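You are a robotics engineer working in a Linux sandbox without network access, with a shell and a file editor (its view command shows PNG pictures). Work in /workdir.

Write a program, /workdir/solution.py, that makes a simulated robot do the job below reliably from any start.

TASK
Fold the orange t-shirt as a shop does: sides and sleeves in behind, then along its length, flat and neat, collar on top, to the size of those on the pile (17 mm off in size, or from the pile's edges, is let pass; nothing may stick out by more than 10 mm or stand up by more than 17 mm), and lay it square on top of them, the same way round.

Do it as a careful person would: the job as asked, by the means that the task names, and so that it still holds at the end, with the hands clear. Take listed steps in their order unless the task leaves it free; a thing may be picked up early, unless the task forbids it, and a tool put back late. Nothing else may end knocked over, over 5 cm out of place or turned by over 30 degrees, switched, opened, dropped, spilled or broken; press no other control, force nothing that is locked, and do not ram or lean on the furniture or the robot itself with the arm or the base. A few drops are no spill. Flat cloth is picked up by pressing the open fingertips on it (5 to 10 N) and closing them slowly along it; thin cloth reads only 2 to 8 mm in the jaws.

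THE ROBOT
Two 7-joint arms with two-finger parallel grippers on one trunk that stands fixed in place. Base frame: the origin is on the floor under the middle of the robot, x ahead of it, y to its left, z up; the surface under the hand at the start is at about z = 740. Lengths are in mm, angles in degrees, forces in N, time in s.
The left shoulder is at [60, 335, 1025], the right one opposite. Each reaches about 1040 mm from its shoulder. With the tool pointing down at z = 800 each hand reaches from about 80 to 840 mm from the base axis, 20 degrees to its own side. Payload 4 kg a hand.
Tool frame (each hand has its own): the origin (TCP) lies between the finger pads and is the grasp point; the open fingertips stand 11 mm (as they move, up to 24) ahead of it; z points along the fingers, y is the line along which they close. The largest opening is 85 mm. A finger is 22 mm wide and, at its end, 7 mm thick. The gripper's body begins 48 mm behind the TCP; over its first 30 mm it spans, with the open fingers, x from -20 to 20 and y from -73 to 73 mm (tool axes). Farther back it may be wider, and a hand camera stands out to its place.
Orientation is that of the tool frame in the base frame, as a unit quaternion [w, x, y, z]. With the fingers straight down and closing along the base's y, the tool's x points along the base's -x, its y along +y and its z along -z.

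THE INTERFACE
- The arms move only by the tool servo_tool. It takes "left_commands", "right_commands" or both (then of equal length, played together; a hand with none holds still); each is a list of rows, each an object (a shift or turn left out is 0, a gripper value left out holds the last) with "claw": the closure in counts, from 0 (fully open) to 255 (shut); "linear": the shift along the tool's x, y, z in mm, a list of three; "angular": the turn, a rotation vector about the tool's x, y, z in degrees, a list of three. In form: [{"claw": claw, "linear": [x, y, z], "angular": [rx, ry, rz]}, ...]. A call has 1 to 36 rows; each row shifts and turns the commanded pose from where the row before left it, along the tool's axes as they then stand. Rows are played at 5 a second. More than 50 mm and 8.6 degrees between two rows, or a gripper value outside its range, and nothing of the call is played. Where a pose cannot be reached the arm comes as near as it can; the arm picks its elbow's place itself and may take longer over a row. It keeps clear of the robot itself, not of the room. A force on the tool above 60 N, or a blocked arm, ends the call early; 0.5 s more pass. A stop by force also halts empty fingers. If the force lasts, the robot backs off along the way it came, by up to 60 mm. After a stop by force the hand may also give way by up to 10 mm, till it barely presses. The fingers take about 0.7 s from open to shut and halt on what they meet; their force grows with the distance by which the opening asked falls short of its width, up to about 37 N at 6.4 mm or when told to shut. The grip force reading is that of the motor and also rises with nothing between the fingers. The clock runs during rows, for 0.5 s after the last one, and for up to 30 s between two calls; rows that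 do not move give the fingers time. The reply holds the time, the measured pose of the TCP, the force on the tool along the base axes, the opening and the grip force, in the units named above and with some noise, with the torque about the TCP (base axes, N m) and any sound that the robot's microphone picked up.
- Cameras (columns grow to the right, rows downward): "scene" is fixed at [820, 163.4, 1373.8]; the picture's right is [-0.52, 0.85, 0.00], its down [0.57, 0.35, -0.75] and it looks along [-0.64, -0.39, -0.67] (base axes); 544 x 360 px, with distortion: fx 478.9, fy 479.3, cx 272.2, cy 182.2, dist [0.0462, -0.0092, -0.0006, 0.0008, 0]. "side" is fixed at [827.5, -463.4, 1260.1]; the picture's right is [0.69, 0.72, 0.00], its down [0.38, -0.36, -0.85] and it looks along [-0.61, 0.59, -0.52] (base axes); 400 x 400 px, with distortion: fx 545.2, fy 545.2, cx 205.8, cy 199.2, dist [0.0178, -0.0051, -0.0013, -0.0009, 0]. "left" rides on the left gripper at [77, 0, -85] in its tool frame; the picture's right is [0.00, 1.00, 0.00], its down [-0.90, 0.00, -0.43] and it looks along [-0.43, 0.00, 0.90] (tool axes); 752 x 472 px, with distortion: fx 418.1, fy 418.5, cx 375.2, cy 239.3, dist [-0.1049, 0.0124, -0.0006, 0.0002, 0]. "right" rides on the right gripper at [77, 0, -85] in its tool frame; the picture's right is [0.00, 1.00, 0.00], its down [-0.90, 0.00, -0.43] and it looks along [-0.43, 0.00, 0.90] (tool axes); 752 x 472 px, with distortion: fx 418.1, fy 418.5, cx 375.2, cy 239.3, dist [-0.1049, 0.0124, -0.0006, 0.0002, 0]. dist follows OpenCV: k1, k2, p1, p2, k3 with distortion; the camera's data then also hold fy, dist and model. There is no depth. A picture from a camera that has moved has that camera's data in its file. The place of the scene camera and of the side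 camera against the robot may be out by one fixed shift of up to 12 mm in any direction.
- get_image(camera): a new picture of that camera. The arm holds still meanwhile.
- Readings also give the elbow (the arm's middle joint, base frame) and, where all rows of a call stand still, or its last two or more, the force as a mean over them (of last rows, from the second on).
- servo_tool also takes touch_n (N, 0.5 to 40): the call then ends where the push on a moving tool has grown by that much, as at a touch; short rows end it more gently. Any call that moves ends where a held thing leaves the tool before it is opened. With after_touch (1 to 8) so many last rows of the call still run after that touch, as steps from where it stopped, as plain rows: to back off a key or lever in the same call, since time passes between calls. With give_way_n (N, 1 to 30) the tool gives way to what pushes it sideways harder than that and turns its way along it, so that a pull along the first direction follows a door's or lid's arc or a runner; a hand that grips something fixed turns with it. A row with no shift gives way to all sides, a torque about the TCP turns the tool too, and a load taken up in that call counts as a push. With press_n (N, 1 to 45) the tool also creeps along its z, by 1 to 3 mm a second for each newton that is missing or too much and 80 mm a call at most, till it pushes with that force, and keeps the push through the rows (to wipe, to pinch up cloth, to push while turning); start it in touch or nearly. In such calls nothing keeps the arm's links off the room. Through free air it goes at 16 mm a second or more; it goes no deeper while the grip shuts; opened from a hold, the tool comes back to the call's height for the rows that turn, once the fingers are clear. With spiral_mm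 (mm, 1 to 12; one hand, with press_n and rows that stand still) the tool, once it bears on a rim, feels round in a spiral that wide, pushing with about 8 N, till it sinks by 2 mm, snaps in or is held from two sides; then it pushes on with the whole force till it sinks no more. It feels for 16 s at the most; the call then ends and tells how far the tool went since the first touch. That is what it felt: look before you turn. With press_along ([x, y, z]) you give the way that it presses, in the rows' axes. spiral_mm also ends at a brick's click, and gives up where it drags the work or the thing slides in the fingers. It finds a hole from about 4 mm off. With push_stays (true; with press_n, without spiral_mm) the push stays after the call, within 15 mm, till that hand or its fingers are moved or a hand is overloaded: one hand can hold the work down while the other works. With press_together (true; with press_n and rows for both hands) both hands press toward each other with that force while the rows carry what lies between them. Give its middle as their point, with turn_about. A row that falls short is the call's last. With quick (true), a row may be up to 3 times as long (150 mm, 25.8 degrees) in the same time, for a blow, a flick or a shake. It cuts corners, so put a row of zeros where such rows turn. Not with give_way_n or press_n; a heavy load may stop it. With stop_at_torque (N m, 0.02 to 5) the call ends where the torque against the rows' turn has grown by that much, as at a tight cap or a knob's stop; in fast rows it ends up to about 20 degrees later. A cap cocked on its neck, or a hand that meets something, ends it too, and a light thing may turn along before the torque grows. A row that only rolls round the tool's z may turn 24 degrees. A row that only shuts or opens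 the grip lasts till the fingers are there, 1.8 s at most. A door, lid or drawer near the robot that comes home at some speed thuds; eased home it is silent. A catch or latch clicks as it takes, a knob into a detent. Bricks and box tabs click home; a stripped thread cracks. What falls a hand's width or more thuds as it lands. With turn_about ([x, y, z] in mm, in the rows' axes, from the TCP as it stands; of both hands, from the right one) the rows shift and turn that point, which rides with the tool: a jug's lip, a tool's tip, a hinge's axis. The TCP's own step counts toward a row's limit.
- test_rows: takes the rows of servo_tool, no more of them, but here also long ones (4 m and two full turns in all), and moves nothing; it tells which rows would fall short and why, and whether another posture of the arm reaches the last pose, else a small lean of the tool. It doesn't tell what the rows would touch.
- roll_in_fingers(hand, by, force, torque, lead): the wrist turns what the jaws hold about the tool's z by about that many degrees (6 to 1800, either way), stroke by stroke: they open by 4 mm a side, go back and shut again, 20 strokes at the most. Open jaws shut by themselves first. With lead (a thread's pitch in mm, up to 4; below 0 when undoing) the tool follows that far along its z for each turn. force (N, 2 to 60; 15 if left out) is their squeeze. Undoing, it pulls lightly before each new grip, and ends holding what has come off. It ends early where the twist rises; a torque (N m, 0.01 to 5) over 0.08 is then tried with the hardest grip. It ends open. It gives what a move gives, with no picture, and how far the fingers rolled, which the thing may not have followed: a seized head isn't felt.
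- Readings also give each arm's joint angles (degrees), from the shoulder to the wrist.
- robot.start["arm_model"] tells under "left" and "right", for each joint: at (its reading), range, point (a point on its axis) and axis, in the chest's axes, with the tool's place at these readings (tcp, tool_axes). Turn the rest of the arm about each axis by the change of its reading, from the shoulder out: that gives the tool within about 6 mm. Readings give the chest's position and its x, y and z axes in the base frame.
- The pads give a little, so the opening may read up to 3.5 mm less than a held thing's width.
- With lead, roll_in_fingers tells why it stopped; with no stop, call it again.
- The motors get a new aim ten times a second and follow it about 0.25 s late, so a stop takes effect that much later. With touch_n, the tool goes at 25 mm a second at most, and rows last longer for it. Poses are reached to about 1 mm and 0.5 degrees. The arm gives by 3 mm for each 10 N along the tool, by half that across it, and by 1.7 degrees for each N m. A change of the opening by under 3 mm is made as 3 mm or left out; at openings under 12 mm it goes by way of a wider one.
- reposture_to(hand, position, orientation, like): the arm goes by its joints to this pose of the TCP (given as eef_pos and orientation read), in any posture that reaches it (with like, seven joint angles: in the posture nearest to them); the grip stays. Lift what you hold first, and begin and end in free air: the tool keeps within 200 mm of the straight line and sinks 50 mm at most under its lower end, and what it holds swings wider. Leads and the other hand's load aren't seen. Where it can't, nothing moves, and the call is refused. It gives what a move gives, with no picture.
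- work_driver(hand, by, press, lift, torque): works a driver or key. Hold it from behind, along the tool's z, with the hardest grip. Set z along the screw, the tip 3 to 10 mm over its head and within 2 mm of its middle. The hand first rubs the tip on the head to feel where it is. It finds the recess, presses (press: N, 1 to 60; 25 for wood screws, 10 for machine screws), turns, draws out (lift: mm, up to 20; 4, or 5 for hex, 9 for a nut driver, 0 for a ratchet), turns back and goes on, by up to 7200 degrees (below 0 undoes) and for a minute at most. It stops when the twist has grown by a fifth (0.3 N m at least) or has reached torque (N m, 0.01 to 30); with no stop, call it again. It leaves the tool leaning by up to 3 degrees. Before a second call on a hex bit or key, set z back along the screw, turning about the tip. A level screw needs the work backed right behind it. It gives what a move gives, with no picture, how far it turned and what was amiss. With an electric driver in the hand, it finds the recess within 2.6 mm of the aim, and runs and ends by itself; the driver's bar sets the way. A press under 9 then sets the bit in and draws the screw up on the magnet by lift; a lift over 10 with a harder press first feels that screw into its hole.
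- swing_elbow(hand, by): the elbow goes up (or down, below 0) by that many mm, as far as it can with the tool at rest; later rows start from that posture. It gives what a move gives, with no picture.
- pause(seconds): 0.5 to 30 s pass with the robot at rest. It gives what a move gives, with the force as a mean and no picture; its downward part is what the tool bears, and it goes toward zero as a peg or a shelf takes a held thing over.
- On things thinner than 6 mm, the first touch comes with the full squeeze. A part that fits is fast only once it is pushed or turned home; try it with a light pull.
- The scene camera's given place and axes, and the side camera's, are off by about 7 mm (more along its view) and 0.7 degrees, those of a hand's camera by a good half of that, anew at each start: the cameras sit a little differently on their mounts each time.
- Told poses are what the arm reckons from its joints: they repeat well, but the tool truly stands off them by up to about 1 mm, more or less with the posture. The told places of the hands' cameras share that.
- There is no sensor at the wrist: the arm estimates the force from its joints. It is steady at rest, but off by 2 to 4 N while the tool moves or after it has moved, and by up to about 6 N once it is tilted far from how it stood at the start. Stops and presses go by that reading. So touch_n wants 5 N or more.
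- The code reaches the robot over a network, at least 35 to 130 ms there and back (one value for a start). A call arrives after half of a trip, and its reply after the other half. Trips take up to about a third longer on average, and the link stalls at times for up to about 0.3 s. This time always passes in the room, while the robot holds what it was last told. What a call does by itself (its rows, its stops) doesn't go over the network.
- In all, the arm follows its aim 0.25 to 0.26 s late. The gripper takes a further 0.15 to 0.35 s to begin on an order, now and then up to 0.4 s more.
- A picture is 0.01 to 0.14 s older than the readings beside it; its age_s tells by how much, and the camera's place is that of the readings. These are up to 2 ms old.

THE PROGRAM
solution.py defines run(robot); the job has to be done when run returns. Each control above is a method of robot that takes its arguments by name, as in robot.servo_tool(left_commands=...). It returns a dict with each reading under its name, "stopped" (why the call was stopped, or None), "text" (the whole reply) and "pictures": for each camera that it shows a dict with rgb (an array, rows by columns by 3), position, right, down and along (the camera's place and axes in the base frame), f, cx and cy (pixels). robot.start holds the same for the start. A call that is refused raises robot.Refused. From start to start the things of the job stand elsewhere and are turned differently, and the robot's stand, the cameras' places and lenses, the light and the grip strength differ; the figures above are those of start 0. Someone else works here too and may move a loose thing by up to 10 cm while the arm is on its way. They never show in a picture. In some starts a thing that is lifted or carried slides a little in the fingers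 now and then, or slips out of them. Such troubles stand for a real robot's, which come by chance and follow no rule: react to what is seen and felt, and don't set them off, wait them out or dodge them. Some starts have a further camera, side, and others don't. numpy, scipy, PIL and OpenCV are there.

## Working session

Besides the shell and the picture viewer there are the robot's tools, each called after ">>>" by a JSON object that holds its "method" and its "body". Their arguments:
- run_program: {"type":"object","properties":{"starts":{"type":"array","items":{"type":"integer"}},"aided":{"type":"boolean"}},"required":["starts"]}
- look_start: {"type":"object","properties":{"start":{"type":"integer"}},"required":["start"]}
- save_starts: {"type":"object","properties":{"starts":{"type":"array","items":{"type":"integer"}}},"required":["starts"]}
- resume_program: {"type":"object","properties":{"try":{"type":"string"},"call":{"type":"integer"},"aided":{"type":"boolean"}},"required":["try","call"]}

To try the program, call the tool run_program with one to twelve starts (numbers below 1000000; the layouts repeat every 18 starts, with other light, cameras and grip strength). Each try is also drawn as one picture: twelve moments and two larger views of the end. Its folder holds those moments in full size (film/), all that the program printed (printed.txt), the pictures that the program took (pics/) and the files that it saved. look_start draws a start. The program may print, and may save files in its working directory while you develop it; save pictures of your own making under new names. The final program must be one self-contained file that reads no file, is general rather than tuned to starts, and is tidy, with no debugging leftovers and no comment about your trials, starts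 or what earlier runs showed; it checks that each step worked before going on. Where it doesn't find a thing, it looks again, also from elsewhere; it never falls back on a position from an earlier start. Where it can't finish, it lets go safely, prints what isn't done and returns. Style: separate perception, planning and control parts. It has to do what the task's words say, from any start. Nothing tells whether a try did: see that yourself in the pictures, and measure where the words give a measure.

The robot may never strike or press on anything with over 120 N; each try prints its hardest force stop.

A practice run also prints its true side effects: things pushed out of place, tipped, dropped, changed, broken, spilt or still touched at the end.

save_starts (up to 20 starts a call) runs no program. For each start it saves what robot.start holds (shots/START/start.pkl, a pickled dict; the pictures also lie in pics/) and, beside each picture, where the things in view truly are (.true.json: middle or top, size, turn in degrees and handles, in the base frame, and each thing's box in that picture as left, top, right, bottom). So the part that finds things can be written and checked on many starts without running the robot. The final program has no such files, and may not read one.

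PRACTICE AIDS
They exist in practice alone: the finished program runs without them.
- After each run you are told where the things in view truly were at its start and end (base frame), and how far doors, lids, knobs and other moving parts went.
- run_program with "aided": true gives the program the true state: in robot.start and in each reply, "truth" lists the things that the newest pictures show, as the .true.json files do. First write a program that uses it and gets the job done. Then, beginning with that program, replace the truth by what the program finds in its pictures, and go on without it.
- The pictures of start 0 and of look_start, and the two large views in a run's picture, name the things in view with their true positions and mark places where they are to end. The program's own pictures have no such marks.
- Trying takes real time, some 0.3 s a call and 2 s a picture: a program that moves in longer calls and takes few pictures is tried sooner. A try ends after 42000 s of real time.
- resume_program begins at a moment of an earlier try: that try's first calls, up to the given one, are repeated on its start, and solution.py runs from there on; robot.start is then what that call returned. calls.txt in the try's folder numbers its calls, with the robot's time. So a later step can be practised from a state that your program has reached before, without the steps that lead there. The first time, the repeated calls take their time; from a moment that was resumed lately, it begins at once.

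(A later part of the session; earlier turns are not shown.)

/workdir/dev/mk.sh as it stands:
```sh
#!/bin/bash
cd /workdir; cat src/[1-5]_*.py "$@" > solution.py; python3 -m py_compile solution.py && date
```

```bash
cd /workdir && cat src/5_job.py; cat dev/tail.py; cat dev/var.py
```

```text
# ================================================================ the job

TRIES = 3
SIZE_TOLERANCE = 17.0
BUMP_TOLERANCE = 17.0


class Job:
    """Looks, acts and looks again, step by step."""

    def __init__(self, robot):
        self.arms = Arms(robot)
        self.mounts = {hand: np.zeros(6) for hand in HANDS}
        self.shirt = self.pack = self.pile = self.pile_top = None
        self.table = TABLE  # as the arms feel it

    def steps(self):
        return [('finding the shirt and the pile', self.survey),
                ('folding the sides in', self.fold_sides),
                ('folding the shirt along its length', self.fold_length),
                ('turning it the way of the pile', self.turn_round),
                ('laying it on the pile', self.stack),
                ('making it flat and square', self.finish)]

    # ---- looking

    def view(self, hand):
        return View(hand, self.arms.picture(hand), self.mounts[hand], self.arms.width(hand) > FULLY_OPEN - 5)

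    def look(self, hand, place, height, aside=0.0):
        """A view from over a place, with the other hand out of the way."""
        self.arms.rise()
        if self.arms.pose('left').tip[1] < -100:
            self.arms.go({'left': Pose(vector(420, 0, 980), 180)})
        for each in HANDS:
            self.arms.untwist(each, parked(each))
        self.arms.go({each: viewpoint(hand, place, height, aside) if each == hand else parked(each) for each in HANDS})
        return self.view(hand)

    def find(self, name, hand, region_of, place, height, in_view=0.9):
        """The edges of a thing near a place. Where too little of it is in view, looks again from elsewhere."""
        for higher, aside in ((0, 0), (30, 0), (30, 120), (30, -120)):
            view = self.look(hand, place, height + higher, aside)
            region = region_of(view, place[2])
            if region is not None:
                if region[1].mean() > in_view:
                    return view.edges(region, place[2])
                place = vector(*view.on_plane(region[0], place[2]).mean(0), place[2])
        raise Failure(f'the {name} is not to be seen')

    def see_shirt(self, guesses, new_side=None):
        """Looks at the shirt and takes the guess about its folds that fits best."""
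        middle = guesses[0].frame.at(guesses[0].length / 2, 0, TABLE + 5)
        points = self.find('shirt', 'left', View.orange, middle, 415, in_view=0.7)
        fits = [fit_shirt(guess, points, new_side) for guess in guesses]
        self.shirt, miss = min(fits, key=lambda fit: fit[1] + 0.3 * len(fit[0].folds))
        if miss > 6:
            raise Failure('the shirt lies rumpled')

    def see_pack(self, near, floor=TABLE):
        self.pack = fit_pack(self.find('shirt', 'right', View.orange, near.at(0, 0, floor + 11), 330), near.yaw)

    def see_pile(self, near):
        self.pile = fit_pack(self.find('pile', 'right', View.pile, vector(*near[:2], self.pile_top - 10), 310))

    def check_unmoved(self, thing, z, hands):
        if share_in_place([self.view(hand) for hand in hands], thing, z) < 0.4:
            raise Setback('the shirt has been moved')

    def is_folded(self):
        """Whether the shirt has roughly the pile's size; a narrower one leaves no room for two hands."""
        return abs(self.pack.length - self.pile.length) < 40 and -20 < self.pack.width - self.pile.width < 40

    # ---- steps

    def survey(self):
        for sweep in range(TRIES):
            views = []
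            for stage in survey_stages(sweep):
                self.arms.go(stage)
                views += [self.view(hand) for hand in HANDS]
            found = survey_shirt(views, TABLE + 2)
            pile = np.vstack([view.edges(view.pile(TABLE + 30), TABLE + 30) for view in views])
            if found and found[2] < 2.5 and len(pile):
                self.shirt, self.mounts, _ = found
                return self.measure_pile(np.median(pile, 0))
        raise Failure('the shirt or the pile is not to be seen')

    def measure_pile(self, near):
        """Finds the pile's outline, and its height by a light touch."""
        self.pile_top = TABLE + 40
        for _ in range(TRIES):
            self.see_pile(near)
            near = self.pile.frame.origin
            self.arms.go({'right': in_reach('right', Pose(vector(*near, TABLE + 100), -180, width=0))})
            top = self.arms.feel('right', 88)
            if top is not None:
                self.pile_top = top
                return self.see_pile(near)
        raise Failure('the pile is not to be felt')

    def fold_sides(self):
        place = folding_place(self.shirt, self.pile)
        first = -1 if self.shirt.frame.at(self.shirt.length / 2, 0)[1] > place.origin[1] else 1
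        for side in (first, -first):
            line = side_fold_line(self.shirt, side, self.pile.width)
            for _ in range(TRIES):
                self.attempt(self.fold_side, side, line, None if self.shirt.folds else place)
                self.see_shirt([self.shirt.folded(side, line), self.shirt], side)
                if not side_grips(self.shirt, side):
                    break
            if side not in self.shirt.folds or np.abs(self.shirt.folds[side] - line).max() > 30:
                raise Failure('a side would not fold in')

    def fold_side(self, side, line, place):
        grips = side_grips(self.shirt, side)
        self.arms.go({hand: parked(hand) for hand in HANDS if hand not in grips})
        self.arms.approach(grips)
        self.check_unmoved(self.shirt, TABLE + 3, grips)
        self.arms.pinch(grips, 8, 7)
        poses = self.arms.poses(grips)
        self.table = np.mean([pose.tip[2] for pose in poses.values()]) - 2
        if place is not None:
            paths = drag_paths(poses, self.shirt.frame, place)
            self.arms.follow(paths)
            poses, self.shirt = {hand: path[-1] for hand, path in paths.items()}, replace(self.shirt, frame=place)
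        self.lay_over(poses, side_fold_paths(poses, self.shirt, side, line, place is not None), 16, 0.55)

    def lay_over(self, starts, paths, opening, no_return):
        """Follows a fold's arcs and lets go. After a slip the other hand takes the fold back, or ends it."""
        try:
            self.arms.follow(paths)
        except Slipped as slip:
            print(f'Setback: {slip}.')
            holding = {hand: self.arms.holds(hand) for hand in paths}
            paths = rest_of_fold(starts, paths, holding, slip.part, slip.part < no_return)
            self.arms.follow(paths)
        self.arms.let_go({hand: level(path[-1].tip - path[0].tip) for hand, path in paths.items()}, opening)

    def fold_length(self):
        for _ in range(TRIES):
            self.attempt(self.fold_collar_over)
            midline = self.shirt.midline
            self.see_pack(Frame(midline.at(self.pile.length / 2, 0)[:2], midline.yaw + 180))
            if self.is_folded():
                return
            self.see_shirt([self.shirt])
        raise Failure('the collar end would not fold over')

    def fold_collar_over(self):
        grips = shoulder_grips(self.shirt)
        self.arms.approach(grips)
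        self.check_unmoved(self.shirt, TABLE + 6, grips)
        self.arms.pinch(grips, 9, 10)
        poses = self.arms.poses(grips)
        self.lay_over(poses, length_fold_paths(poses, self.shirt, self.pile.length + 5), 20, 0.75)

    def turn_round(self):
        for _ in range(TRIES + 1):
            self.attempt(self.tow)
            self.see_pack(self.pack.frame)
            if not self.is_folded():
                raise Failure('the folded shirt has come undone')
            if abs(self.pack.frame.yaw) < 25:
                return
        raise Failure('the folded shirt would not turn')

    def tow(self):
        grips, ahead = {'left': tow_grip(self.pack)}, tow_heading(self.pack)
        self.arms.go({'right': parked('right')})
        self.arms.approach(grips)
        self.check_unmoved(self.pack, TABLE + 12, grips)
        self.arms.pinch(grips, 8, 22)
        start = self.arms.pose('left')
        try:
            self.arms.follow({'left': tow_path(start, ahead)})
        finally:
            end = self.arms.pose('left')
            self.pack.frame = Frame(end.tip[:2], ahead + end.yaw - start.yaw + 180).shifted(self.pack.length / 2 - 20, 0)
        self.arms.let_go({'left': -self.pack.frame.u}, TOW_BITE + 5)

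    def stack(self):
        for bite in CARRY_BITE + 4 * np.arange(TRIES + 1):
            self.see_pile(self.pile.frame.origin)
            if self.attempt(self.carry, bite):
                self.see_pack(self.pile.frame, self.pile_top)
            else:
                self.see_pack(self.pack.frame)
            if not self.is_folded():
                raise Failure('the folded shirt has come undone')
            if np.linalg.norm(self.pack.frame.origin - self.pile.frame.origin) < 50:
                return
        raise Failure('the folded shirt could not be carried')

    def carry(self, bite):
        start, goal = self.pack.frame, self.pile.frame.shifted(-3, 0)  # smoothing works it toward the collar
        grips, pitches = carry_grips(self.pack, goal, self.pile_top, bite)
        self.arms.go({'right': grips['right'].hovering(0).moved(UP * 220)})
        self.arms.approach(grips)
        self.check_unmoved(self.pack, TABLE + 12, grips)
        self.arms.pinch_stack(grips, 10, self.table)
        sling = Sling({hand: start.local(pose.tip) for hand, pose in self.arms.poses(grips).items()}, pitches)
        self.arms.go(*(sling.hanging(start, TABLE, height, 17) for height in (18, 28, 40)))
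        if any(share_left_lying(self.view(hand), start, *sling.spots[hand], SIDE[hand]) > 0.5 for hand in HANDS):
            self.set_down(sling, start, TABLE, 40)
            raise Setback('a hand missed the lower half of the folded shirt')
        height = self.pile_top + CARRY_RISE - TABLE
        way = [sling.hanging(start, TABLE, step) for step in np.linspace(60, height, 5)]
        way += [sling.hanging(frame, TABLE, height) for frame in start.glide(goal, 33)]
        try:
            self.arms.go(*way)
        except Slipped:
            self.drape(sling, start)
            raise
        if share_astray([self.view(hand) for hand in HANDS], self.pile, self.pile_top - 10) > 0.2:
            self.arms.go(*way[:3:-1])
            self.set_down(sling, start, TABLE, height)
            raise Setback('the pile has been moved')
        self.set_down(sling, goal, self.pile_top, CARRY_RISE)

    def set_down(self, sling, frame, floor, height):
        """The hands let go in turn. The other one keeps the shirt from sliding: by its grip, or by pressing on it."""
        self.arms.go(*sling.laying(frame, floor, height))
        self.arms.follow({'right': sling.letting_go('right', frame, floor)})
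        self.arms.follow({'right': [smoothing_poses(frame, floor, 0, 60, step)['right'] for step in (60, 45, 30, 18)]})
        self.arms.press(['right'], 7, push_stays=True)
        self.arms.follow({'left': sling.letting_go('left', frame, floor)})
        self.arms.play({'right': stroke(self.arms.pose('right'), np.zeros(3))})

    def drape(self, sling, frame):
        """After a slip, the hand that still holds the shirt lays it back on the table."""
        for hand, other in (HANDS, HANDS[::-1]):
            if self.arms.holds(hand):
                self.arms.rise(TABLE + 220)
                self.arms.go({hand: sling.draping(hand, frame)[0], other: parked(other)})
                self.arms.follow({hand: sling.draping(hand, frame) + sling.letting_go(hand, frame, TABLE)})
                return

    def finish(self):
        stations, spread = (0, 60, -60), 68
        for _ in range(TRIES):
            self.smooth(stations, spread)
            (u, v), bump = self.highest_spot()
            if bump < BUMP_TOLERANCE - 5:
                break
            stations, spread = (np.clip(u, -65, 65),), np.clip(abs(v), 45, 72)
        misfit = edge_misfit(self.pack, self.pile)
        print(f'The shirt measures {self.pack.length:.0f} x {self.pack.width:.0f} mm, the pile {self.pile.length:.0f} x '
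              f'{self.pile.width:.0f} mm; its edges are up to {misfit:.0f} mm off and it stands up by {bump:.0f} mm.')
        missize = max(abs(self.pack.length - self.pile.length), abs(self.pack.width - self.pile.width))
        if bump > BUMP_TOLERANCE or max(misfit, missize) > SIZE_TOLERANCE:
            raise Failure('that is more than is let pass')

    def smooth(self, stations, spread):
        """At each station along the shirt both hands press on it and draw it a little to the sides."""
        frame, floor = self.pack.frame, self.pile_top
        self.arms.go({'right': smoothing_poses(frame, floor, stations[0], spread + 30, 150)['right']})
        self.arms.go(smoothing_poses(frame, floor, stations[0], spread + 30, 120))
        for u in stations:
            self.arms.go(*(smoothing_poses(frame, floor, u, spread, height) for height in (55, 35, 18)), step=25)
            self.arms.press(HANDS, 6)
            self.arms.play({hand: stroke(pose, frame.v * SIDE[hand]) for hand, pose in self.arms.poses(HANDS).items()})

    def highest_spot(self):
        """Where the shirt on the pile is highest, and by how much that stands over the rest of it."""
        self.see_pack(self.pack.frame, self.pile_top)
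        views = []
        for aside in (0, -70, 70):
            self.arms.go({'right': viewpoint('right', self.pack.frame.at(0, 0, self.pile_top + 18), 230 if aside else 300, aside)})
            views.append(self.view('right'))
        spots, heights = height_map(views, self.pack, self.pile_top)
        return spots[heights.argmax()], heights.max() - np.median(heights)

    # ---- mishaps

    def attempt(self, step, *arguments):
        """Runs a step and tells whether it went through. If not, the hands end empty and clear."""
        try:
            step(*arguments)
            return True
        except Setback as setback:
            print(f'Setback: {setback}.')
            self.put_down()
            return False

    def put_down(self):
        """Lowers whatever the hands hold onto what lies under them, opens them and draws them clear."""
        holding = {hand: pose for hand, pose in self.arms.poses(HANDS).items() if self.arms.holds(hand)}
        try:
            self.arms.go({hand: in_reach(hand, pose.at_height(min(pose.tip[2], self.floor_at(pose.tip) + 25)))
                          for hand, pose in holding.items()}, step=20)
        except Setback:
            pass
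        self.arms.play({hand: [pose] + [pose.moved(UP * up * (pose.tip[2] < CLEAR), width=45) for up in (2, 4, 6, 8, 25, 60)]
                        for hand, pose in self.arms.poses(HANDS).items()})

    def floor_at(self, place):
        over_pile = self.pile is not None and gap_to(self.pile.outline, self.pile.frame.local(place[None]))[0] < 40
        return self.pile_top if over_pile else TABLE


def run(robot):
    job = Job(robot)
    steps = job.steps()
    for index, (_, step) in enumerate(steps):
        try:
            step()
        except (Failure, Setback, robot.Refused) as trouble:
            job.put_down()
            print(f'Stopped: {trouble}. Not done: ' + '; '.join(name for name, _ in steps[index:]) + '.')
            return
    print('The folded shirt lies on the pile.')


# ---------------- development wrapper
import sys, time, builtins
np.set_printoptions(precision=1, suppress=True, linewidth=160)
def log(*a):
    with open('log.txt', 'a') as f: builtins.print(*a, file=f)
class Spy:
    def __init__(s, robot): s.r, s.start, s.Refused, s.n, s.t0, s.job, s.truth = robot, robot.start, robot.Refused, 0, time.time(), None, None
    def tag(s):
        f = sys._getframe(); low = None
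        while f:
            me = f.f_locals.get('self')
            if isinstance(me, Arms) and f.f_code.co_name in ('pinch', 'pinch_stack', 'let_go', 'approach', 'rise', 'untwist'): low = f.f_code.co_name
            if isinstance(me, Job) and not f.f_code.co_name.startswith('<'): s.job = me; return low or f.f_code.co_name
            f = f.f_back
    def note(s, r, kind=''):
        s.n += 1; t = s.tag()
        log('[%d] %s t=%.1f real=%.0f %s stop=%s' % (s.n, t, r['t'], time.time() - s.t0, kind, r['stopped']))
        for h in HANDS:
            w, x, y, z = r[h + '_orientation']; ax = Rotation.from_quat([x, y, z, w]).as_matrix(); p = Pose.of(r[h + '_eef_pos'] + ax[:, 2] * TIP, ax, 150 * SIDE[h])
            log('     ', h, p.tip, 'yaw %.0f' % p.yaw, 'lean', p.lean[:2], 'F', r[h + '_force'], 'w', r[h + '_width'], 'g', r[h + '_grasp_force'], np.round(r[h + '_joint angles']).astype(int).tolist())
        for line in r['text'].split('\n'):
            if line and not line.startswith(('t:', 'left_', 'right_', 'chest', 'left joints', 'right joints')): log('      TEXT', line[:300])
        if r['stopped']: print('STOP', s.n, t, r['stopped'][:70])
        return r
    def servo_tool(s, **k): return s.note(s.r.servo_tool(**k), 'rows=%d%s' % (len(k.get('left_commands') or k.get('right_commands')), ' press' if 'press_n' in k else ''))
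    def reposture_to(s, **k): return s.note(s.r.reposture_to(**k))
    def get_image(s, camera):
        r = s.r.get_image(camera=camera); s.n += 1; log('[%d] pic %s' % (s.n, camera))
        for t in r.get('truth') or []:
            if 'orange' in t['name']:
                s.truth = t; log('      TRUTH top', t['top_z'], 'mid', t['centre'], 'neck', t['neck'], 'own', np.array(t['own_corners']).astype(int).tolist(), 'corners', np.array(t['corners']).astype(int).tolist())
        return r
    def extra(s):
        for c in ('scene', 'side'):
            if c in s.start['pictures']: s.get_image(c)
def watch(owner, name, after):
    old = getattr(owner, name) if owner else globals()[name]
    def new(*a, **k):
        out = old(*a, **k); after(out, *a); return out
    setattr(owner, name, new) if owner else globals().__setitem__(name, new)
def say(*a): print(*a); log(*a)
def top(j):
    t = j.arms.robot.truth
    return 'top %d' % (t['top_z'] - (782 if t['centre'][2] > 780 else 740)) if t else ''
watch(None, 'survey_shirt', lambda o, *a: log('SURVEY', o and (o[0].frame, o[1], o[2])))
for _n in ('share_in_place', 'share_astray', 'share_left_lying'): watch(None, _n, lambda o, *a, n=_n: (log(n, '%.2f' % o), SHARES.append('%s%.2f' % (n[6], o))))
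SHARES = []
watch(Job, 'see_shirt', lambda o, j, *a: say('FOLDS', j.shirt.frame.origin, '%.1f' % j.shirt.frame.yaw, *j.shirt.folds.keys(), *j.shirt.folds.values()))
watch(Job, 'see_pile', lambda o, j, *a: log('PILE', j.pile.frame, j.pile.length, j.pile.width, j.pile_top))
def _pack(o, j, *a):
    p = j.pack; log('PACK', p.frame, p.length, p.width); j.arms.robot.extra()
    on = len(a) > 1
    print('PACK', j.pile.frame.local(p.frame.origin) if on else p.frame.origin, '%.1f  %.0f x %.0f' % (wrap(p.frame.yaw - j.pile.frame.yaw * on), p.length, p.width), top(j))
watch(Job, 'see_pack', _pack)
watch(None, 'height_map', lambda o, *a: say('MAP med %d max %d at' % (np.median(o[1]), o[1].max()), o[0][o[1].argmax()]))
PILES = [(442,-524),(451,-435),(385,-452),(403,-472),(408,-445),(484,-319),(435,-431),(357,-230),(425,-360),(493,-341),(570,-417),(503,-468),(410,-430),(537,-482),(414,-329),(465,-445),(545,-359),(437,-347)]
def layout(j): return int(np.linalg.norm(np.array(PILES) - j.pile.frame.origin, axis=1).argmin())
_run = run
def run(robot):
    try: _run(Spy(robot))
    finally: print(*SHARES)


# forced mishaps (practice only)
def force_slip(spy, tagname, nth, part, hand):
    old, seen = spy.servo_tool, [0]
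    def servo(**k):
        if spy.tag() == tagname and len(k.get(hand + '_commands') or []) > 9 and spy.job.arms.holds(hand):
            seen[0] += 1
            if seen[0] == nth:
                n = int(part * len(k[hand + '_commands'])); k = {a: b[:n] for a, b in k.items()}
                old(**k); old(**{hand + '_commands': [{'claw': 150}] * 4}); old(**{hand + '_commands': [{'linear': [0, 0, -12]}, {'claw': 255}, {}, {}]})
                r = dict(spy.r.pause(seconds=0.5)); r['stopped'] = 'the held thing left the tool'; say('FORCED SLIP', tagname, hand, r[hand + '_width']); spy.extra(); return r
        return old(**k)
    spy.servo_tool = servo
_sides = Job.fold_sides
def _fold_sides(j):
    spy, n = j.arms.robot, layout(j)
    if n == 1: force_slip(spy, 'lay_over', 3, 0.16, 'left')
    if n == 2: force_slip(spy, 'lay_over', 3, 0.3, 'right')
    if n == 3: force_slip(spy, 'carry', 1, 0.9, 'left')
    if n == 5: force_slip(spy, 'carry', 1, 0.3, 'right')
    if n == 6: force_slip(spy, 'lay_over', 2, 0.4, 'right')
    _sides(j)
Job.fold_sides = _fold_sides
```

```bash
cd /workdir && dev/mk.sh && ls runs | tail -30 && d=$(ls -d runs/*_start39 | tail -1) && echo $d && sed -n 1,140p $d/log.txt | cut -c1-260 | grep -v TRUTH
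```

```text
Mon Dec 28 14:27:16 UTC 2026
010_start18
010_start22
010_start28
010_start30
010_start31
010_start35
011_start25
011_start29
011_start33
011_start36
011_start40
011_start48
012_start19
012_start20
012_start21
012_start23
012_start24
012_start26
013_start37
013_start38
013_start39
013_start41
013_start42
013_start44
013_start45
013_start46
013_start49
013_start50
013_start52
013_start54
runs/013_start39
[1] survey t=2.5 real=5 rows=6 stop=None
      left [ 380.9  200.2 1178.5] yaw 0 lean [-0. -0.] F [0.3, -2.4, 0.7] w 85.1 g 0.0 [-13, 8, -43, 71, 6, 103, 152]
      right [ 379.6 -279.9 1179.6] yaw 0 lean [-0. -0.] F [-0.5, -0.9, -1.0] w 85.1 g 0.0 [-29, 4, -41, 74, 3, 102, 168]
[2] pic left
[3] pic right
[4] survey t=6.3 real=15 rows=12 stop=None
      left [ 468.7  200.2 1151.5] yaw 90 lean [ 0.  14.8] F [-1.1, -0.7, 1.3] w 85.1 g 0.1 [-12, 16, -27, 68, -8, 94, 76]
      right [ 470.4 -300.  1150.9] yaw -90 lean [ -0. -15.] F [0.1, 0.0, 1.3] w 85.1 g 0.0 [-26, 16, -26, 68, -8, 98, 89]
[5] pic left
[6] pic right
[7] survey t=9.4 real=23 rows=12 stop=None
      left [ 621.3  169.9 1160. ] yaw 180 lean [-14.9  -0. ] F [0.8, 0.3, 2.0] w 85.1 g 0.0 [16, 28, -6, 46, 8, 92, -20]
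      right [ 619.7 -229.6 1159.7] yaw -180 lean [-14.8   0. ] F [-0.2, -2.3, 0.7] w 85.1 g 0.1 [8, 26, -8, 50, 7, 90, -14]
[8] pic left
[9] pic right
SURVEY (Frame(origin=array([315.9, -29.2]), yaw=np.float64(22.358486091296715)), {'left': array([ 1.1, -1.2,  3.8, -0. , -0.1,  0.1]), 'right': array([ 2. , -1.9,  1.9, -0. , -0.1, -0.5])}, 0.37679779231601634)
[10] look t=12.7 real=31 rows=7 stop=None
      left [ 480.5  399.5 1048.6] yaw 180 lean [-0.3  0. ] F [-1.3, 0.2, 0.5] w 85.1 g 0.1 [-11, 16, -2, 83, 1, 81, 9]
      right [ 486.7 -458.4 1079.9] yaw -180 lean [-15.1  -0. ] F [1.3, -0.9, 0.0] w 85.1 g 0.1 [-22, 7, -1, 90, -6, 68, 22]
[11] pic right
PILE Frame(origin=array([ 402.3, -472.3]), yaw=-4.118362089743101) 221.22547733604148 180.41747743168946 780.0
[12] measure_pile t=14.5 real=36 rows=6 stop=None
      left [ 480.5  399.6 1048.7] yaw 180 lean [-0.3  0. ] F [-0.9, 1.0, 0.1] w 85.1 g 0.0 [-11, 16, -2, 83, 1, 81, 9]
      right [ 402.8 -472.6  839.3] yaw -180 lean [-0.2 -0.1] F [1.7, -0.6, 0.6] w 0.0 g 17.9 [-24, 23, -1, 116, 0, 40, 23]
[13] measure_pile t=19.8 real=48 rows=29 stop=stopped in row 24 (right hand): the force on the tool changed by as much as was asked; the commanded pose now lies on the row's line, as far along as the tool got
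      left [ 480.4  399.6 1048.7] yaw 180 lean [-0.3  0. ] F [-1.0, 0.4, 0.3] w 85.1 g 0.0 [-11, 16, -2, 83, 1, 81, 9]
      right [ 403.5 -472.4  776.6] yaw -180 lean [-0.2 -0. ] F [1.5, 0.4, 5.8] w 0.0 g 11.6 [-23, 31, 0, 120, 0, 29, 23]
      TEXT stopped in row 24 (right hand): the force on the tool changed by as much as was asked; the commanded pose now lies on the row's line, as far along as the tool got
[14] rise t=21.1 real=53 rows=4 stop=None
      left [ 480.5  399.5 1048.6] yaw 180 lean [-0.3  0. ] F [-0.8, -0.7, 0.3] w 85.1 g 0.1 [-11, 16, -2, 83, 1, 81, 9]
      right [ 402.9 -472.2  928.3] yaw -180 lean [-0.3 -0. ] F [1.1, -0.5, -0.7] w 0.0 g 17.6 [-24, 14, -1, 108, 0, 57, 23]
[15] look t=22.6 real=55 rows=4 stop=None
      left [ 480.3  399.5 1049.9] yaw 180 lean [-0.3  0. ] F [-1.3, -0.8, 0.2] w 85.1 g 0.1 [-11, 16, -2, 83, 1, 81, 9]
      right [ 477.5 -473.1 1076.8] yaw -180 lean [-14.7   0. ] F [-2.0, -2.8, -0.8] w 84.8 g 0.0 [-24, 7, -1, 91, -6, 69, 25]
[16] pic right
PILE Frame(origin=array([ 401.4, -471.9]), yaw=-4.2485153281238865) 222.405915289382 181.7233755573986 776.5561085705883
[17] approach t=26.8 real=65 rows=17 stop=None
      left [ 405.5 -130.6  902.7] yaw 201 lean [ 0.9 -0.9] F [-1.5, 0.2, 0.7] w 40.0 g 0.1 [49, 43, -8, 66, 5, 73, -78]
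      right [ 711.1 -132.5  892.1] yaw -158 lean [ 0.3 -1. ] F [0.2, 0.2, -0.7] w 39.7 g 0.1 [12, 61, -17, 30, 14, 89, 1]
      TEXT left hand out of reach, approached as far as the arm can: row 14 (row 14: the arm would meet the other arm; short by 38.0 mm and 1.0 degrees)
      TEXT the right forearm leant on something, up to 5 N
[18] approach t=27.6 real=67 rows=4 stop=None
      left [ 405.7 -131.9  901.3] yaw 201 lean [ 0.9 -0.9] F [-0.4, -0.4, -0.1] w 40.0 g 0.0 [49, 43, -8, 65, 5, 73, -78]
      right [ 711.4 -134.2  890.9] yaw -158 lean [ 0.3 -1. ] F [-1.7, -0.2, 1.6] w 39.7 g 0.0 [12, 62, -17, 31, 14, 89, 2]
      TEXT left hand out of reach, approached as far as the arm can: row 1 (row 1: the arm would meet the other arm; short by 37.0 mm and 1.0 degrees)
[19] approach t=28.3 real=69 rows=4 stop=None
      left [ 405.8 -131.9  901.5] yaw 201 lean [ 0.9 -0.9] F [-0.3, -0.6, -0.2] w 40.0 g 0.1 [49, 43, -8, 65, 5, 73, -78]
      right [ 710.9 -133.   892.5] yaw -158 lean [ 0.2 -1. ] F [-0.9, -2.1, 0.7] w 39.7 g 0.0 [12, 61, -17, 31, 14, 89, 1]
      TEXT left hand out of reach, approached as far as the arm can: row 1 (row 1: the arm would meet the other arm; short by 37.0 mm and 1.0 degrees)
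[20] put_down t=32.2 real=75 rows=6 stop=None
      left [ 405.7 -130.3  960.2] yaw 201 lean [ 0.9 -0.9] F [1.3, 0.0, 1.3] w 44.8 g 0.0 [39, 44, -31, 58, 21, 84, -87]
      right [ 711.6 -133.2  951.6] yaw -158 lean [ 0.3 -1. ] F [1.3, 0.5, 0.5] w 44.8 g 0.1 [13, 64, -25, 15, 22, 103, 2]
[21] look t=34.1 real=79 rows=3 stop=None
      left [419.4  -1.  980.2] yaw 180 lean [-0. -0.] F [-1.4, -0.8, 1.7] w 44.8 g 0.0 [19, 32, -40, 79, 20, 76, -60]
      right [ 711.5 -133.   951.2] yaw -158 lean [ 0.3 -1. ] F [1.7, -0.4, -0.2] w 44.8 g 0.0 [14, 64, -25, 15, 22, 103, 2]
[22] untwist t=38.2 real=85  stop=None
      left [ 480.3  399.2 1050.2] yaw 180 lean [-0.2  0. ] F [0.2, -0.2, 0.1] w 44.8 g 0.1 [-16, 16, -9, 82, 3, 81, 7]
      right [ 711.5 -132.9  951.3] yaw -158 lean [ 0.3 -1. ] F [0.6, -0.7, 0.4] w 44.8 g 0.2 [14, 64, -25, 15, 22, 103, 2]
[23] look t=41.0 real=92 rows=9 stop=None
      left [ 623.7   56.  1158.9] yaw 180 lean [-14.8  -0. ] F [0.4, -0.6, 3.4] w 84.8 g 0.1 [27, 40, -11, 26, 16, 102, -30]
      right [ 479.6 -400.1 1051.6] yaw -180 lean [-0.   0.2] F [1.8, 0.4, 0.9] w 84.8 g 0.1 [-28, 18, -27, 82, 8, 82, 2]
[24] pic left
FOLDS [316.7 -30.3] 22.6
[25] approach t=44.9 real=101 rows=13 stop=None
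      left [ 407.  -160.8  900.2] yaw 202 lean [-0.1 -0.7] F [0.1, -1.6, 1.1] w 40.3 g 0.0 [51, 46, -9, 60, 7, 75, -81]
      right [ 713.3 -133.1  892.1] yaw -158 lean [ 0.3 -1.1] F [1.3, -0.4, -0.4] w 40.0 g 0.1 [9, 64, -35, 29, 30, 92, -3]
      TEXT left hand out of reach, approached as far as the arm can: row 10 (row 10: the arm would meet the other arm; short by 12.0 mm and 1.0 degrees)
[26] approach t=46.8 real=106 rows=3 stop=None
      left [ 401.3 -167.9  791.5] yaw 202 lean [ 0.3 -1.1] F [0.1, 0.6, 1.6] w 40.3 g 0.0 [51, 54, -10, 66, 9, 62, -84]
      right [ 711.7 -133.6  791. ] yaw -157 lean [ 0.6 -0.6] F [1.7, -1.6, -1.1] w 40.0 g 0.1 [7, 68, -33, 40, 30, 78, -5]
[27] pic left
[28] pic right
share_in_place 1.00
[29] pinch t=48.1 real=117 rows=2 stop=None
      left [ 401.1 -168.7  748.7] yaw 202 lean [ 0.3 -1.1] F [0.1, -2.0, 0.4] w 40.3 g 0.0 [52, 57, -9, 68, 9, 57, -84]
      right [ 712.1 -133.   748.5] yaw -157 lean [ 0.3 -1.1] F [-0.3, -2.1, -0.7] w 40.0 g 0.1 [7, 70, -32, 43, 30, 73, -6]
[30] pinch t=51.5 real=219 rows=14 press stop=None
      left [ 393.7 -151.   742.3] yaw 203 lean [ 0.2 -0.7] F [1.3, 0.4, 7.2] w 2.6 g 21.9 [51, 55, -9, 73, 9, 53, -84]
      right [ 707.2 -115.   741.9] yaw -158 lean [-0.  -1.2] F [1.5, -2.9, 6.4] w 3.2 g 22.1 [8, 70, -32, 43, 30, 72, -8]
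[31] fold_side t=53.6 real=300 rows=7 stop=None
      left [ 314.4 -139.9  750.6] yaw 180 lean [ 0.  -0.2] F [1.9, -0.6, 1.8] w 2.6 g 21.6 [54, 49, -14, 86, 14, 46, -73]
      right [ 615.7 -226.8  747.4] yaw -180 lean [0.3 0.3] F [0.9, -2.5, 0.3] w 3.2 g 21.6 [-3, 55, -26, 78, 27, 53, -30]
[32] lay_over t=56.7 real=408 rows=12 stop=None
      left [315.1 -19.5 755.3] yaw 180 lean [ 0.5 21.9] F [1.0, 0.6, 2.9] w 2.6 g 21.6 [21, 40, -28, 126, 11, 3, -51]
      right [618.   30.  761.8] yaw -180 lean [-3.7 18.5] F [0.7, -1.2, -0.8] w 3.2 g 21.5 [38, 74, -16, 28, 31, 89, -47]
[33] let_go t=59.8 real=477 rows=7 stop=None
      left [314.8  16.7 844.6] yaw 180 lean [ 0.5 21.9] F [1.0, -1.0, -0.3] w 16.3 g 0.1 [2, 28, -46, 125, 10, 20, -49]
      right [617.9  65.6 850.7] yaw -180 lean [-8.5 13.7] F [1.6, -0.8, -1.4] w 16.3 g 0.1 [39, 66, -18, 29, 32, 90, -48]
[34] rise t=60.9 real=479 rows=2 stop=None
      left [314.7  16.  930.4] yaw 180 lean [ 0.4 21.8] F [1.0, -1.1, 1.9] w 16.3 g 0.1 [-10, 19, -57, 118, 0, 37, -44]
      right [617.5  65.1 930.7] yaw -180 lean [-11.3  11.1] F [-0.3, -1.5, -0.1] w 16.3 g 0.1 [39, 60, -18, 30, 32, 93, -47]
[35] untwist t=64.3 real=485  stop=None
      left [ 479.7  400.5 1049.7] yaw 180 lean [0.1 0.1] F [-0.9, -1.1, 2.6] w 16.3 g 0.0 [-16, 16, -9, 82, 2, 82, 8]
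      right [617.3  65.  930. ] yaw -180 lean [-11.2  11.2] F [0.2, -0.1, 1.1] w 16.3 g 0.1 [39, 60, -18, 30, 32, 93, -47]
[36] look t=68.0 real=494 rows=12 stop=None
      left [ 602.9    9.  1162.9] yaw 180 lean [-16.6   1.1] F [0.6, -1.2, 2.2] w 85.1 g 0.0 [32, 39, -12, 28, 17, 100, -35]
      right [ 478.7 -398.2 1049.7] yaw -180 lean [-0.1 -0.1] F [0.1, -0.1, -0.1] w 85.1 g 0.1 [-28, 18, -25, 82, 7, 82, 2]
[37] pic left
FOLDS [284.3 -10.3] 2.0 -1 [68.8 93.9]
[38] approach t=72.9 real=505 rows=17 stop=None
      left [602.3 248.3 792.4] yaw 182 lean [-0.1  0.9] F [-0.2, 1.2, 1.0] w 40.3 g 0.0 [1, 46, -13, 82, 11, 52, -18]
      right [305.6 150.6 791.2] yaw -178 lean [0.1 0.8] F [1.8, -0.4, 0.2] w 40.0 g 0.1 [47, 49, -29, 83, 27, 56, -81]
[39] pic right
[40] pic left
share_in_place 1.00
[41] pinch t=74.0 real=514 rows=2 stop=None
      left [601.2 247.5 748.6] yaw 182 lean [-0.1  0.9] F [-0.9, -0.6, 2.2] w 40.3 g 0.1 [1, 50, -12, 84, 11, 47, -19]
      right [303.8 149.6 749.7] yaw -178 lean [-0.   1.4] F [-0.3, 0.0, -0.5] w 40.0 g 0.1 [48, 53, -27, 84, 28, 52, -82]
[42] pinch t=77.4 real=630 rows=14 press stop=None
      left [603.5 228.2 742.2] yaw 182 lean [-0.5  1.1] F [0.0, 0.6, 7.6] w 3.2 g 21.3 [3, 51, -12, 84, 11, 46, -20]
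      right [305.4 132.3 742. ] yaw -178 lean [-0.5  0.9] F [-1.1, 1.7, 7.6] w 2.6 g 21.4 [48, 52, -26, 88, 29, 48, -83]
[43] lay_over t=80.5 real=753 rows=12 stop=None
      left [610.2 -23.1 757.7] yaw 182 lean [ -1.9 -19.3] F [-0.1, -0.3, 1.8] w 3.2 g 22.2 [40, 74, -1, 29, 17, 89, -45]
      right [308.5  46.8 755. ] yaw -178 lean [  1.3 -21.4] F [0.3, 0.2, -0.6] w 2.6 g 22.2 [23, 42, -30, 122, 31, 7, -72]
[44] let_go t=83.0 real=827 rows=7 stop=None
      left [610.9 -59.7 847.7] yaw 182 lean [ -7.1 -14.6] F [-0.8, -1.6, -0.4] w 16.0 g 0.1 [42, 66, -1, 30, 17, 89, -46]
      right [309.1   9.4 844.8] yaw -178 lean [  1.  -21.4] F [-1.1, -1.3, 0.1] w 16.3 g 0.0 [3, 32, -52, 122, 26, 22, -68]
[45] rise t=84.0 real=829 rows=2 stop=None
      left [611.8 -59.1 929.3] yaw 182 lean [ -9.6 -12.1] F [-1.6, -1.3, 0.6] w 16.0 g 0.0 [42, 59, -1, 29, 16, 93, -44]
      right [309.3  10.2 930.5] yaw -178 lean [  1.  -21.4] F [-0.3, -1.0, 1.7] w 16.3 g 0.0 [-9, 26, -66, 115, 16, 38, -60]
[46] untwist t=88.2 real=837  stop=None
      left [612.  -59.3 929.8] yaw 182 lean [ -9.6 -12.1] F [-1.4, -2.2, 1.0] w 16.0 g 0.1 [42, 59, -1, 28, 16, 93, -44]
      right [ 480.4 -399.9 1050.3] yaw -180 lean [-0.1 -0.2] F [-0.6, 0.2, 0.0] w 16.3 g 0.1 [-17, 16, -10, 82, 3, 82, 7]
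[47] look t=90.2 real=843 rows=6 stop=None
      left [ 595.8    5.6 1163.1] yaw 180 lean [-16.6   1.1] F [-0.4, -0.8, 0.2] w 85.1 g 0.0 [34, 37, -4, 30, 12, 99, -34]
      right [ 479.7 -399.9 1050. ] yaw -180 lean [0.5 0.2] F [1.0, -1.5, -0.1] w 85.1 g 0.0 [-17, 17, -10, 82, 3, 82, 7]
```

```bash
cd /workdir && for d in runs/009_* runs/01[0-3]_*; do s=${d##*start}; n=$(grep -c "TEXT.*\(meet\|leant\|out of reach\)" $d/log.txt 2>/dev/null); if [ "$n" != "0" ]; then echo "== $d layout $((s%18))"; awk '/^\[/{h=$1" "$2} /TEXT.*(meet|leant|out of reach)/{print "   " h, substr($0,12,170)}' $d/log.txt; fi; done
```

```text
bash: runs/009_: value too great for base (error token is "009_")
```

```bash
cd /workdir && for d in runs/01[0-3]_* runs/009_*; do s=${d##*start}; echo "$((s%18)) $(grep -m1 SURVEY $d/log.txt | cut -c1-80 | sed 's/SURVEY (Frame(origin=array//; s/yaw=np.float64//')"; done | sort -n -u
```

```text
0 ([ 260.7, -166.8]), (10.872267568489217)
1 ([221.7,  51.6]), (2.9797609943755745)),
2 ([271. ,  43.3]), (-6.7863343735278425))
3 ([316.4, -29. ]), (22.521158413155)), {'
4 ([255.3, -69.2]), (7.163560627732641)), 
5 ([276.8, 205.3]), (-10.473899052926198))
6 ([297.3,  70.4]), (6.597503285824791)), 
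7 ([280.2, 213. ]), (-11.194525965365447))
8 ([283.1,  85.2]), (-0.7668241894176584))
9 ([284.5,  -0.1]), (15.118035930993434)),
10 ([317. ,  62.5]), (2.2893152460216055)),
11 ([297.9,  52.7]), (0.23584270941737537))
12 ([270.4,  87.9]), (-5.671091757614167)),
13 ([298.9, 118.8]), (-9.197124400728061)),
14 ([288.7,  81.1]), (12.259624535931392)),
15 ([288.7, -69. ]), (5.580493479823912)), 
16 ([312.4, 106.5]), (3.5527423336118704)),
17 ([305.9,  77.7]), (6.915732436605775)), bash: runs/009_: value too great for base (error token is "009_")
```

```bash
cd /workdir && for d in runs/01[0-3]_start*; do s=${d##*_start}; n=$(grep -c "TEXT.*\(meet\|leant\|out of reach\)" $d/log.txt 2>/dev/null); if [ "$n" != "0" ]; then echo "== $d layout $((s%18))"; awk '/^\[/{h=$1" "$2} /TEXT.*(meet|leant|out of reach)/{print "   " h, substr($0,12,170)}' $d/log.txt; fi; done; ls -d runs/009*
```

```text
== runs/012_start19 layout 1
   [40] put_down left hand out of reach, approached as far as the arm can: row 6 (row 6: joint 4 at its end (1 is at the shoulder); short by 19.0 mm and 0.0 degrees)
== runs/012_start20 layout 2
   [110] put_down left hand out of reach, approached as far as the arm can: row 6 (row 6: joint 4 at its end (1 is at the shoulder); short by 28.0 mm and 0.0 degrees)
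== runs/012_start21 layout 3
   [77] put_down right hand out of reach, approached as far as the arm can: row 6 (row 6: joint 4 at its end (1 is at the shoulder); short by 10.0 mm and 0.0 degrees)
== runs/013_start39 layout 3
   [17] approach left hand out of reach, approached as far as the arm can: row 14 (row 14: the arm would meet the other arm; short by 38.0 mm and 1.0 degrees)
   [17] approach the right forearm leant on something, up to 5 N
   [18] approach left hand out of reach, approached as far as the arm can: row 1 (row 1: the arm would meet the other arm; short by 37.0 mm and 1.0 degrees)
   [19] approach left hand out of reach, approached as far as the arm can: row 1 (row 1: the arm would meet the other arm; short by 37.0 mm and 1.0 degrees)
   [25] approach left hand out of reach, approached as far as the arm can: row 10 (row 10: the arm would meet the other arm; short by 12.0 mm and 1.0 degrees)
== runs/013_start50 layout 14
   [18] approach left hand out of reach, approached as far as the arm can: row 12 (row 12: the arm would meet the other arm; short by 17.0 mm and 0.0 degrees)ls: cannot access 'runs/009*': No such file or directory
```

```bash
cd /workdir && grep -A16 "^\[16\]" runs/013_start50/log.txt | cut -c1-200; echo; grep -A14 "^\[17\]" runs/012_start21/log.txt | cut -c1-200; echo; grep -A14 "^\[17\]" runs/010_start22/log.txt | cut -c1-200;  grep -A14 "^\[17\]" runs/011_start36/log.txt | cut -c1-200; cat runs/013_start44/printed.txt | cut -c1-200
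```

```text
[16] look t=30.5 real=73 rows=4 stop=None
      left [ 479.4  400.8 1049.9] yaw 180 lean [0.1 0.1] F [0.4, 1.4, -0.2] w 85.1 g 0.0 [12, 17, 31, 83, -9, 82, 18]
      right [ 488.9 -329.6 1078.8] yaw -180 lean [-14.6  -0.2] F [-0.7, -1.9, -0.3] w 85.1 g 0.1 [28, 4, 32, 94, -4, 68, 4]
[17] pic right
      TRUTH top 748.0 mid [515.0, 130.0, 742.0] neck [713.0, 172.0, 742.0] own [[323, -81, 742], [254, 245, 742], [575, 401, 743], [680, -93, 743]] corners [[254, 245, 742], [323, -81, 742], [680, -93
PILE Frame(origin=array([ 414.1, -329.2]), yaw=-2.4750013198020895) 221.565677460427 180.7893675272195 780.622596012504
[18] approach t=34.7 real=84 rows=15 stop=None
      left [350.9 -53.1 896.3] yaw 192 lean [ 0.1 -1. ] F [0.7, 2.1, -0.1] w 40.3 g 0.0 [63, 31, 16, 90, -8, 61, -57]
      right [661.7 -92.5 893.5] yaw -168 lean [ 0.2 -0.7] F [-0.6, -1.3, 0.1] w 40.0 g 0.0 [27, 53, 16, 47, -14, 81, -3]
      TEXT left hand out of reach, approached as far as the arm can: row 12 (row 12: the arm would meet the other arm; short by 17.0 mm and 0.0 degrees)
[19] approach t=36.0 real=86 rows=3 stop=None
      left [348.1 -69.9 790.9] yaw 192 lean [ 0.1 -1. ] F [0.3, 1.0, -0.4] w 40.3 g 0.1 [63, 41, 13, 94, -11, 47, -57]
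      right [661.3 -91.5 790.7] yaw -168 lean [ 0.1 -1.3] F [-0.3, -1.6, 0.3] w 40.0 g 0.1 [27, 58, 16, 56, -16, 67, 0]
[20] pic left
      TRUTH top 748.0 mid [515.0, 130.0, 742.0] neck [713.0, 172.0, 742.0] own [[323, -81, 742], [254, 245, 742], [575, 401, 743], [680, -93, 743]] corners [[254, 245, 742], [323, -81, 742], [680, -93
[21] pic right
      TRUTH top 748.0 mid [515.0, 130.0, 742.0] neck [713.0, 172.0, 742.0] own [[323, -81, 742], [254, 245, 742], [575, 401, 743], [680, -93, 743]] corners [[254, 245, 742], [323, -81, 742], [680, -93

[17] approach t=26.3 real=59 rows=17 stop=None
      left [ 400.3 -165.4  790.5] yaw 202 lean [ 0.3 -1.3] F [-1.0, 1.4, -1.5] w 40.6 g 0.0 [46, 55, -22, 66, 20, 64, -91]
      right [ 712.9 -131.9  792.6] yaw -158 lean [ 0.3 -0.8] F [-0.6, -1.0, 0.3] w 40.2 g 0.1 [7, 68, -35, 40, 32, 78, -6]
[18] pic left
      TRUTH top 748.0 mid [530.0, 60.0, 742.0] neck [717.0, 137.0, 742.0] own [[379, -182, 742], [252, 126, 742], [540, 337, 743], [732, -130, 743]] corners [[252, 126, 742], [379, -182, 742], [732, -
[19] pic right
      TRUTH top 748.0 mid [530.0, 60.0, 742.0] neck [717.0, 137.0, 742.0] own [[379, -182, 742], [252, 126, 742], [540, 337, 743], [732, -130, 743]] corners [[252, 126, 742], [379, -182, 742], [732, -
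share_in_place 1.00
[20] pinch t=27.4 real=65 rows=2 stop=None
      left [ 400.3 -166.1  748.7] yaw 202 lean [ 0.3 -0.8] F [-0.4, 1.2, 0.2] w 40.6 g 0.1 [45, 58, -22, 68, 22, 58, -92]
      right [ 711.1 -131.8  748. ] yaw -158 lean [ 0.4 -1.3] F [-0.1, 0.1, 2.9] w 40.2 g 0.0 [6, 70, -34, 43, 32, 73, -7]
[21] pinch t=30.7 real=142 rows=14 press stop=None
      left [ 394.4 -149.8  742. ] yaw 202 lean [ 0.3 -0.3] F [-0.3, -2.6, 7.0] w 3.1 g 24.9 [44, 56, -22, 74, 22, 54, -93]
      right [ 704.6 -114.1  742.4] yaw -157 lean [ 0.1 -1.3] F [0.0, 0.0, 7.5] w 4.3 g 4.8 [8, 70, -34, 44, 32, 72, -9]
[22] fold_side t=33.4 real=234 rows=7 stop=None

[17] approach t=26.7 real=73 rows=17 stop=None
      left [547.1 218.8 790.8] yaw 187 lean [0.1 0.8] F [-0.6, 0.7, 0.4] w 40.0 g 0.0 [10, 41, -4, 94, 2, 46, -22]
      right [258.5  91.5 790.1] yaw -173 lean [-0.1  1. ] F [1.0, -0.1, 0.0] w 40.3 g 0.1 [45, 43, -32, 99, 30, 48, -83]
[18] pic right
      TRUTH top 748.0 mid [484.0, -41.0, 742.0] neck [685.0, -15.0, 742.0] own [[276, -236, 742], [233, 95, 742], [566, 224, 743], [630, -277, 743]] corners [[233, 95, 742], [276, -236, 742], [630, -2
[19] pic left
      TRUTH top 748.0 mid [484.0, -41.0, 742.0] neck [685.0, -15.0, 742.0] own [[276, -236, 742], [233, 95, 742], [566, 224, 743], [630, -277, 743]] corners [[233, 95, 742], [276, -236, 742], [630, -2
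share_in_place 1.00
[20] pinch t=28.1 real=86 rows=2 stop=None
      left [548.2 216.5 749.1] yaw 187 lean [-0.1  0.9] F [-0.4, -0.8, 0.8] w 40.0 g 0.0 [10, 45, -4, 95, 2, 40, -22]
      right [260.4  92.5 748.5] yaw -173 lean [0.  1.2] F [0.1, 0.4, 0.9] w 40.3 g 0.1 [47, 47, -29, 100, 32, 43, -85]
[21] pinch t=31.5 real=200 rows=14 press stop=None
      left [552.5 196.2 742. ] yaw 187 lean [-0.5  1.2] F [-1.4, 3.5, 8.3] w 3.2 g 27.6 [12, 46, -3, 94, 2, 39, -23]
      right [263.5  74.3 741.9] yaw -173 lean [-0.4  0.9] F [-0.9, 2.0, 7.6] w 2.0 g 28.2 [46, 46, -27, 104, 33, 39, -86]
[22] fold_side t=33.4 real=274 rows=6 stop=None
[17] pic right
      TRUTH top 749.0 mid [488.0, -122.0, 742.0] neck [687.0, -83.0, 742.0] own [[292, -329, 742], [229, -2, 742], [553, 148, 743], [648, -348, 743]] corners [[229, -2, 742], [292, -329, 742], [648, -
PILE Frame(origin=array([ 442.1, -524. ]), yaw=-29.74823071593562) 223.0958415214751 181.3335546239745 777.3502102987392
[18] approach t=35.9 real=92 rows=17 stop=None
      left [534.7 138.4 791.2] yaw 191 lean [-0.2  1.1] F [0.2, 0.0, 2.8] w 39.7 g 0.0 [21, 42, 0, 92, -2, 46, -31]
      right [258.7  -3.5 790.8] yaw -169 lean [-0.6  1. ] F [0.1, -0.1, -1.9] w 40.0 g 0.0 [57, 31, -3, 116, 4, 34, -53]
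[19] pic right
      TRUTH top 749.0 mid [488.0, -122.0, 742.0] neck [687.0, -83.0, 742.0] own [[292, -329, 742], [229, -2, 742], [553, 148, 743], [648, -348, 743]] corners [[229, -2, 742], [292, -329, 742], [648, -
[20] pic left
      TRUTH top 749.0 mid [488.0, -122.0, 742.0] neck [687.0, -83.0, 742.0] own [[292, -329, 742], [229, -2, 742], [553, 148, 743], [648, -348, 743]] corners [[229, -2, 742], [292, -329, 742], [648, -
share_in_place 1.00
[21] pinch t=37.4 real=107 rows=2 stop=None
      left [535.9 138.3 749. ] yaw 191 lean [-0.3  1.1] F [-1.6, 0.6, 2.4] w 39.7 g 0.0 [21, 46, 0, 93, -2, 41, -31]
      right [255.7  -5.  749.3] yaw -169 lean [-0.2  0.8] F [0.9, -0.3, -1.7] w 40.0 g 0.0 [57, 36, -3, 118, 5, 26, -52]
[22] pinch t=40.8 real=215 rows=14 press stop=None
STOP 17 measure_pile stopped in row 24 (right hand): the force on the tool changed by as mu
FOLDS [287.2   6.5] -1.0 -1 [83.7 85.2]
FOLDS [285.5   7.2] -0.5 -1 1 [84.8 85.5] [89.7 96.6]
PACK [361.   14.7] -179.0  230 x 183 top 36
PACK [469.8  51.7] 5.8  227 x 181 top 37
Setback: a hand missed the lower half of the folded shirt.
PACK [473.3  53.6] 6.1  228 x 181 top 36
Setback: a hand missed the lower half of the folded shirt.
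PACK [474.1  56.3] 5.8  230 x 185 top 37
PACK [-3.5 -0.4] 1.3  228 x 188 top 38
PACK [-1.6 -0.7] 1.8  232 x 188 top 30
MAP med 27 max 53 at [-87.5   2.2]
PACK [-1.8 -0.7] 1.6  232 x 188 top 30
MAP med 28 max 51 at [-89.1   3.6]
PACK [-2.5 -0.5] 1.7  232 x 188 top 30
MAP med 28 max 35 at [-81.7 -72.8]
The shirt measures 232 x 188 mm, the pile 222 x 181 mm; its edges are up to 8 mm off and it stands up by 7 mm.
The folded shirt lies on the pile.
i0.98 i1.00 i1.00 i0.94 i0.74 l0.00 l0.51 i0.68 l0.00 l0.67 i0.60 l0.00 l0.01 a0.00
```

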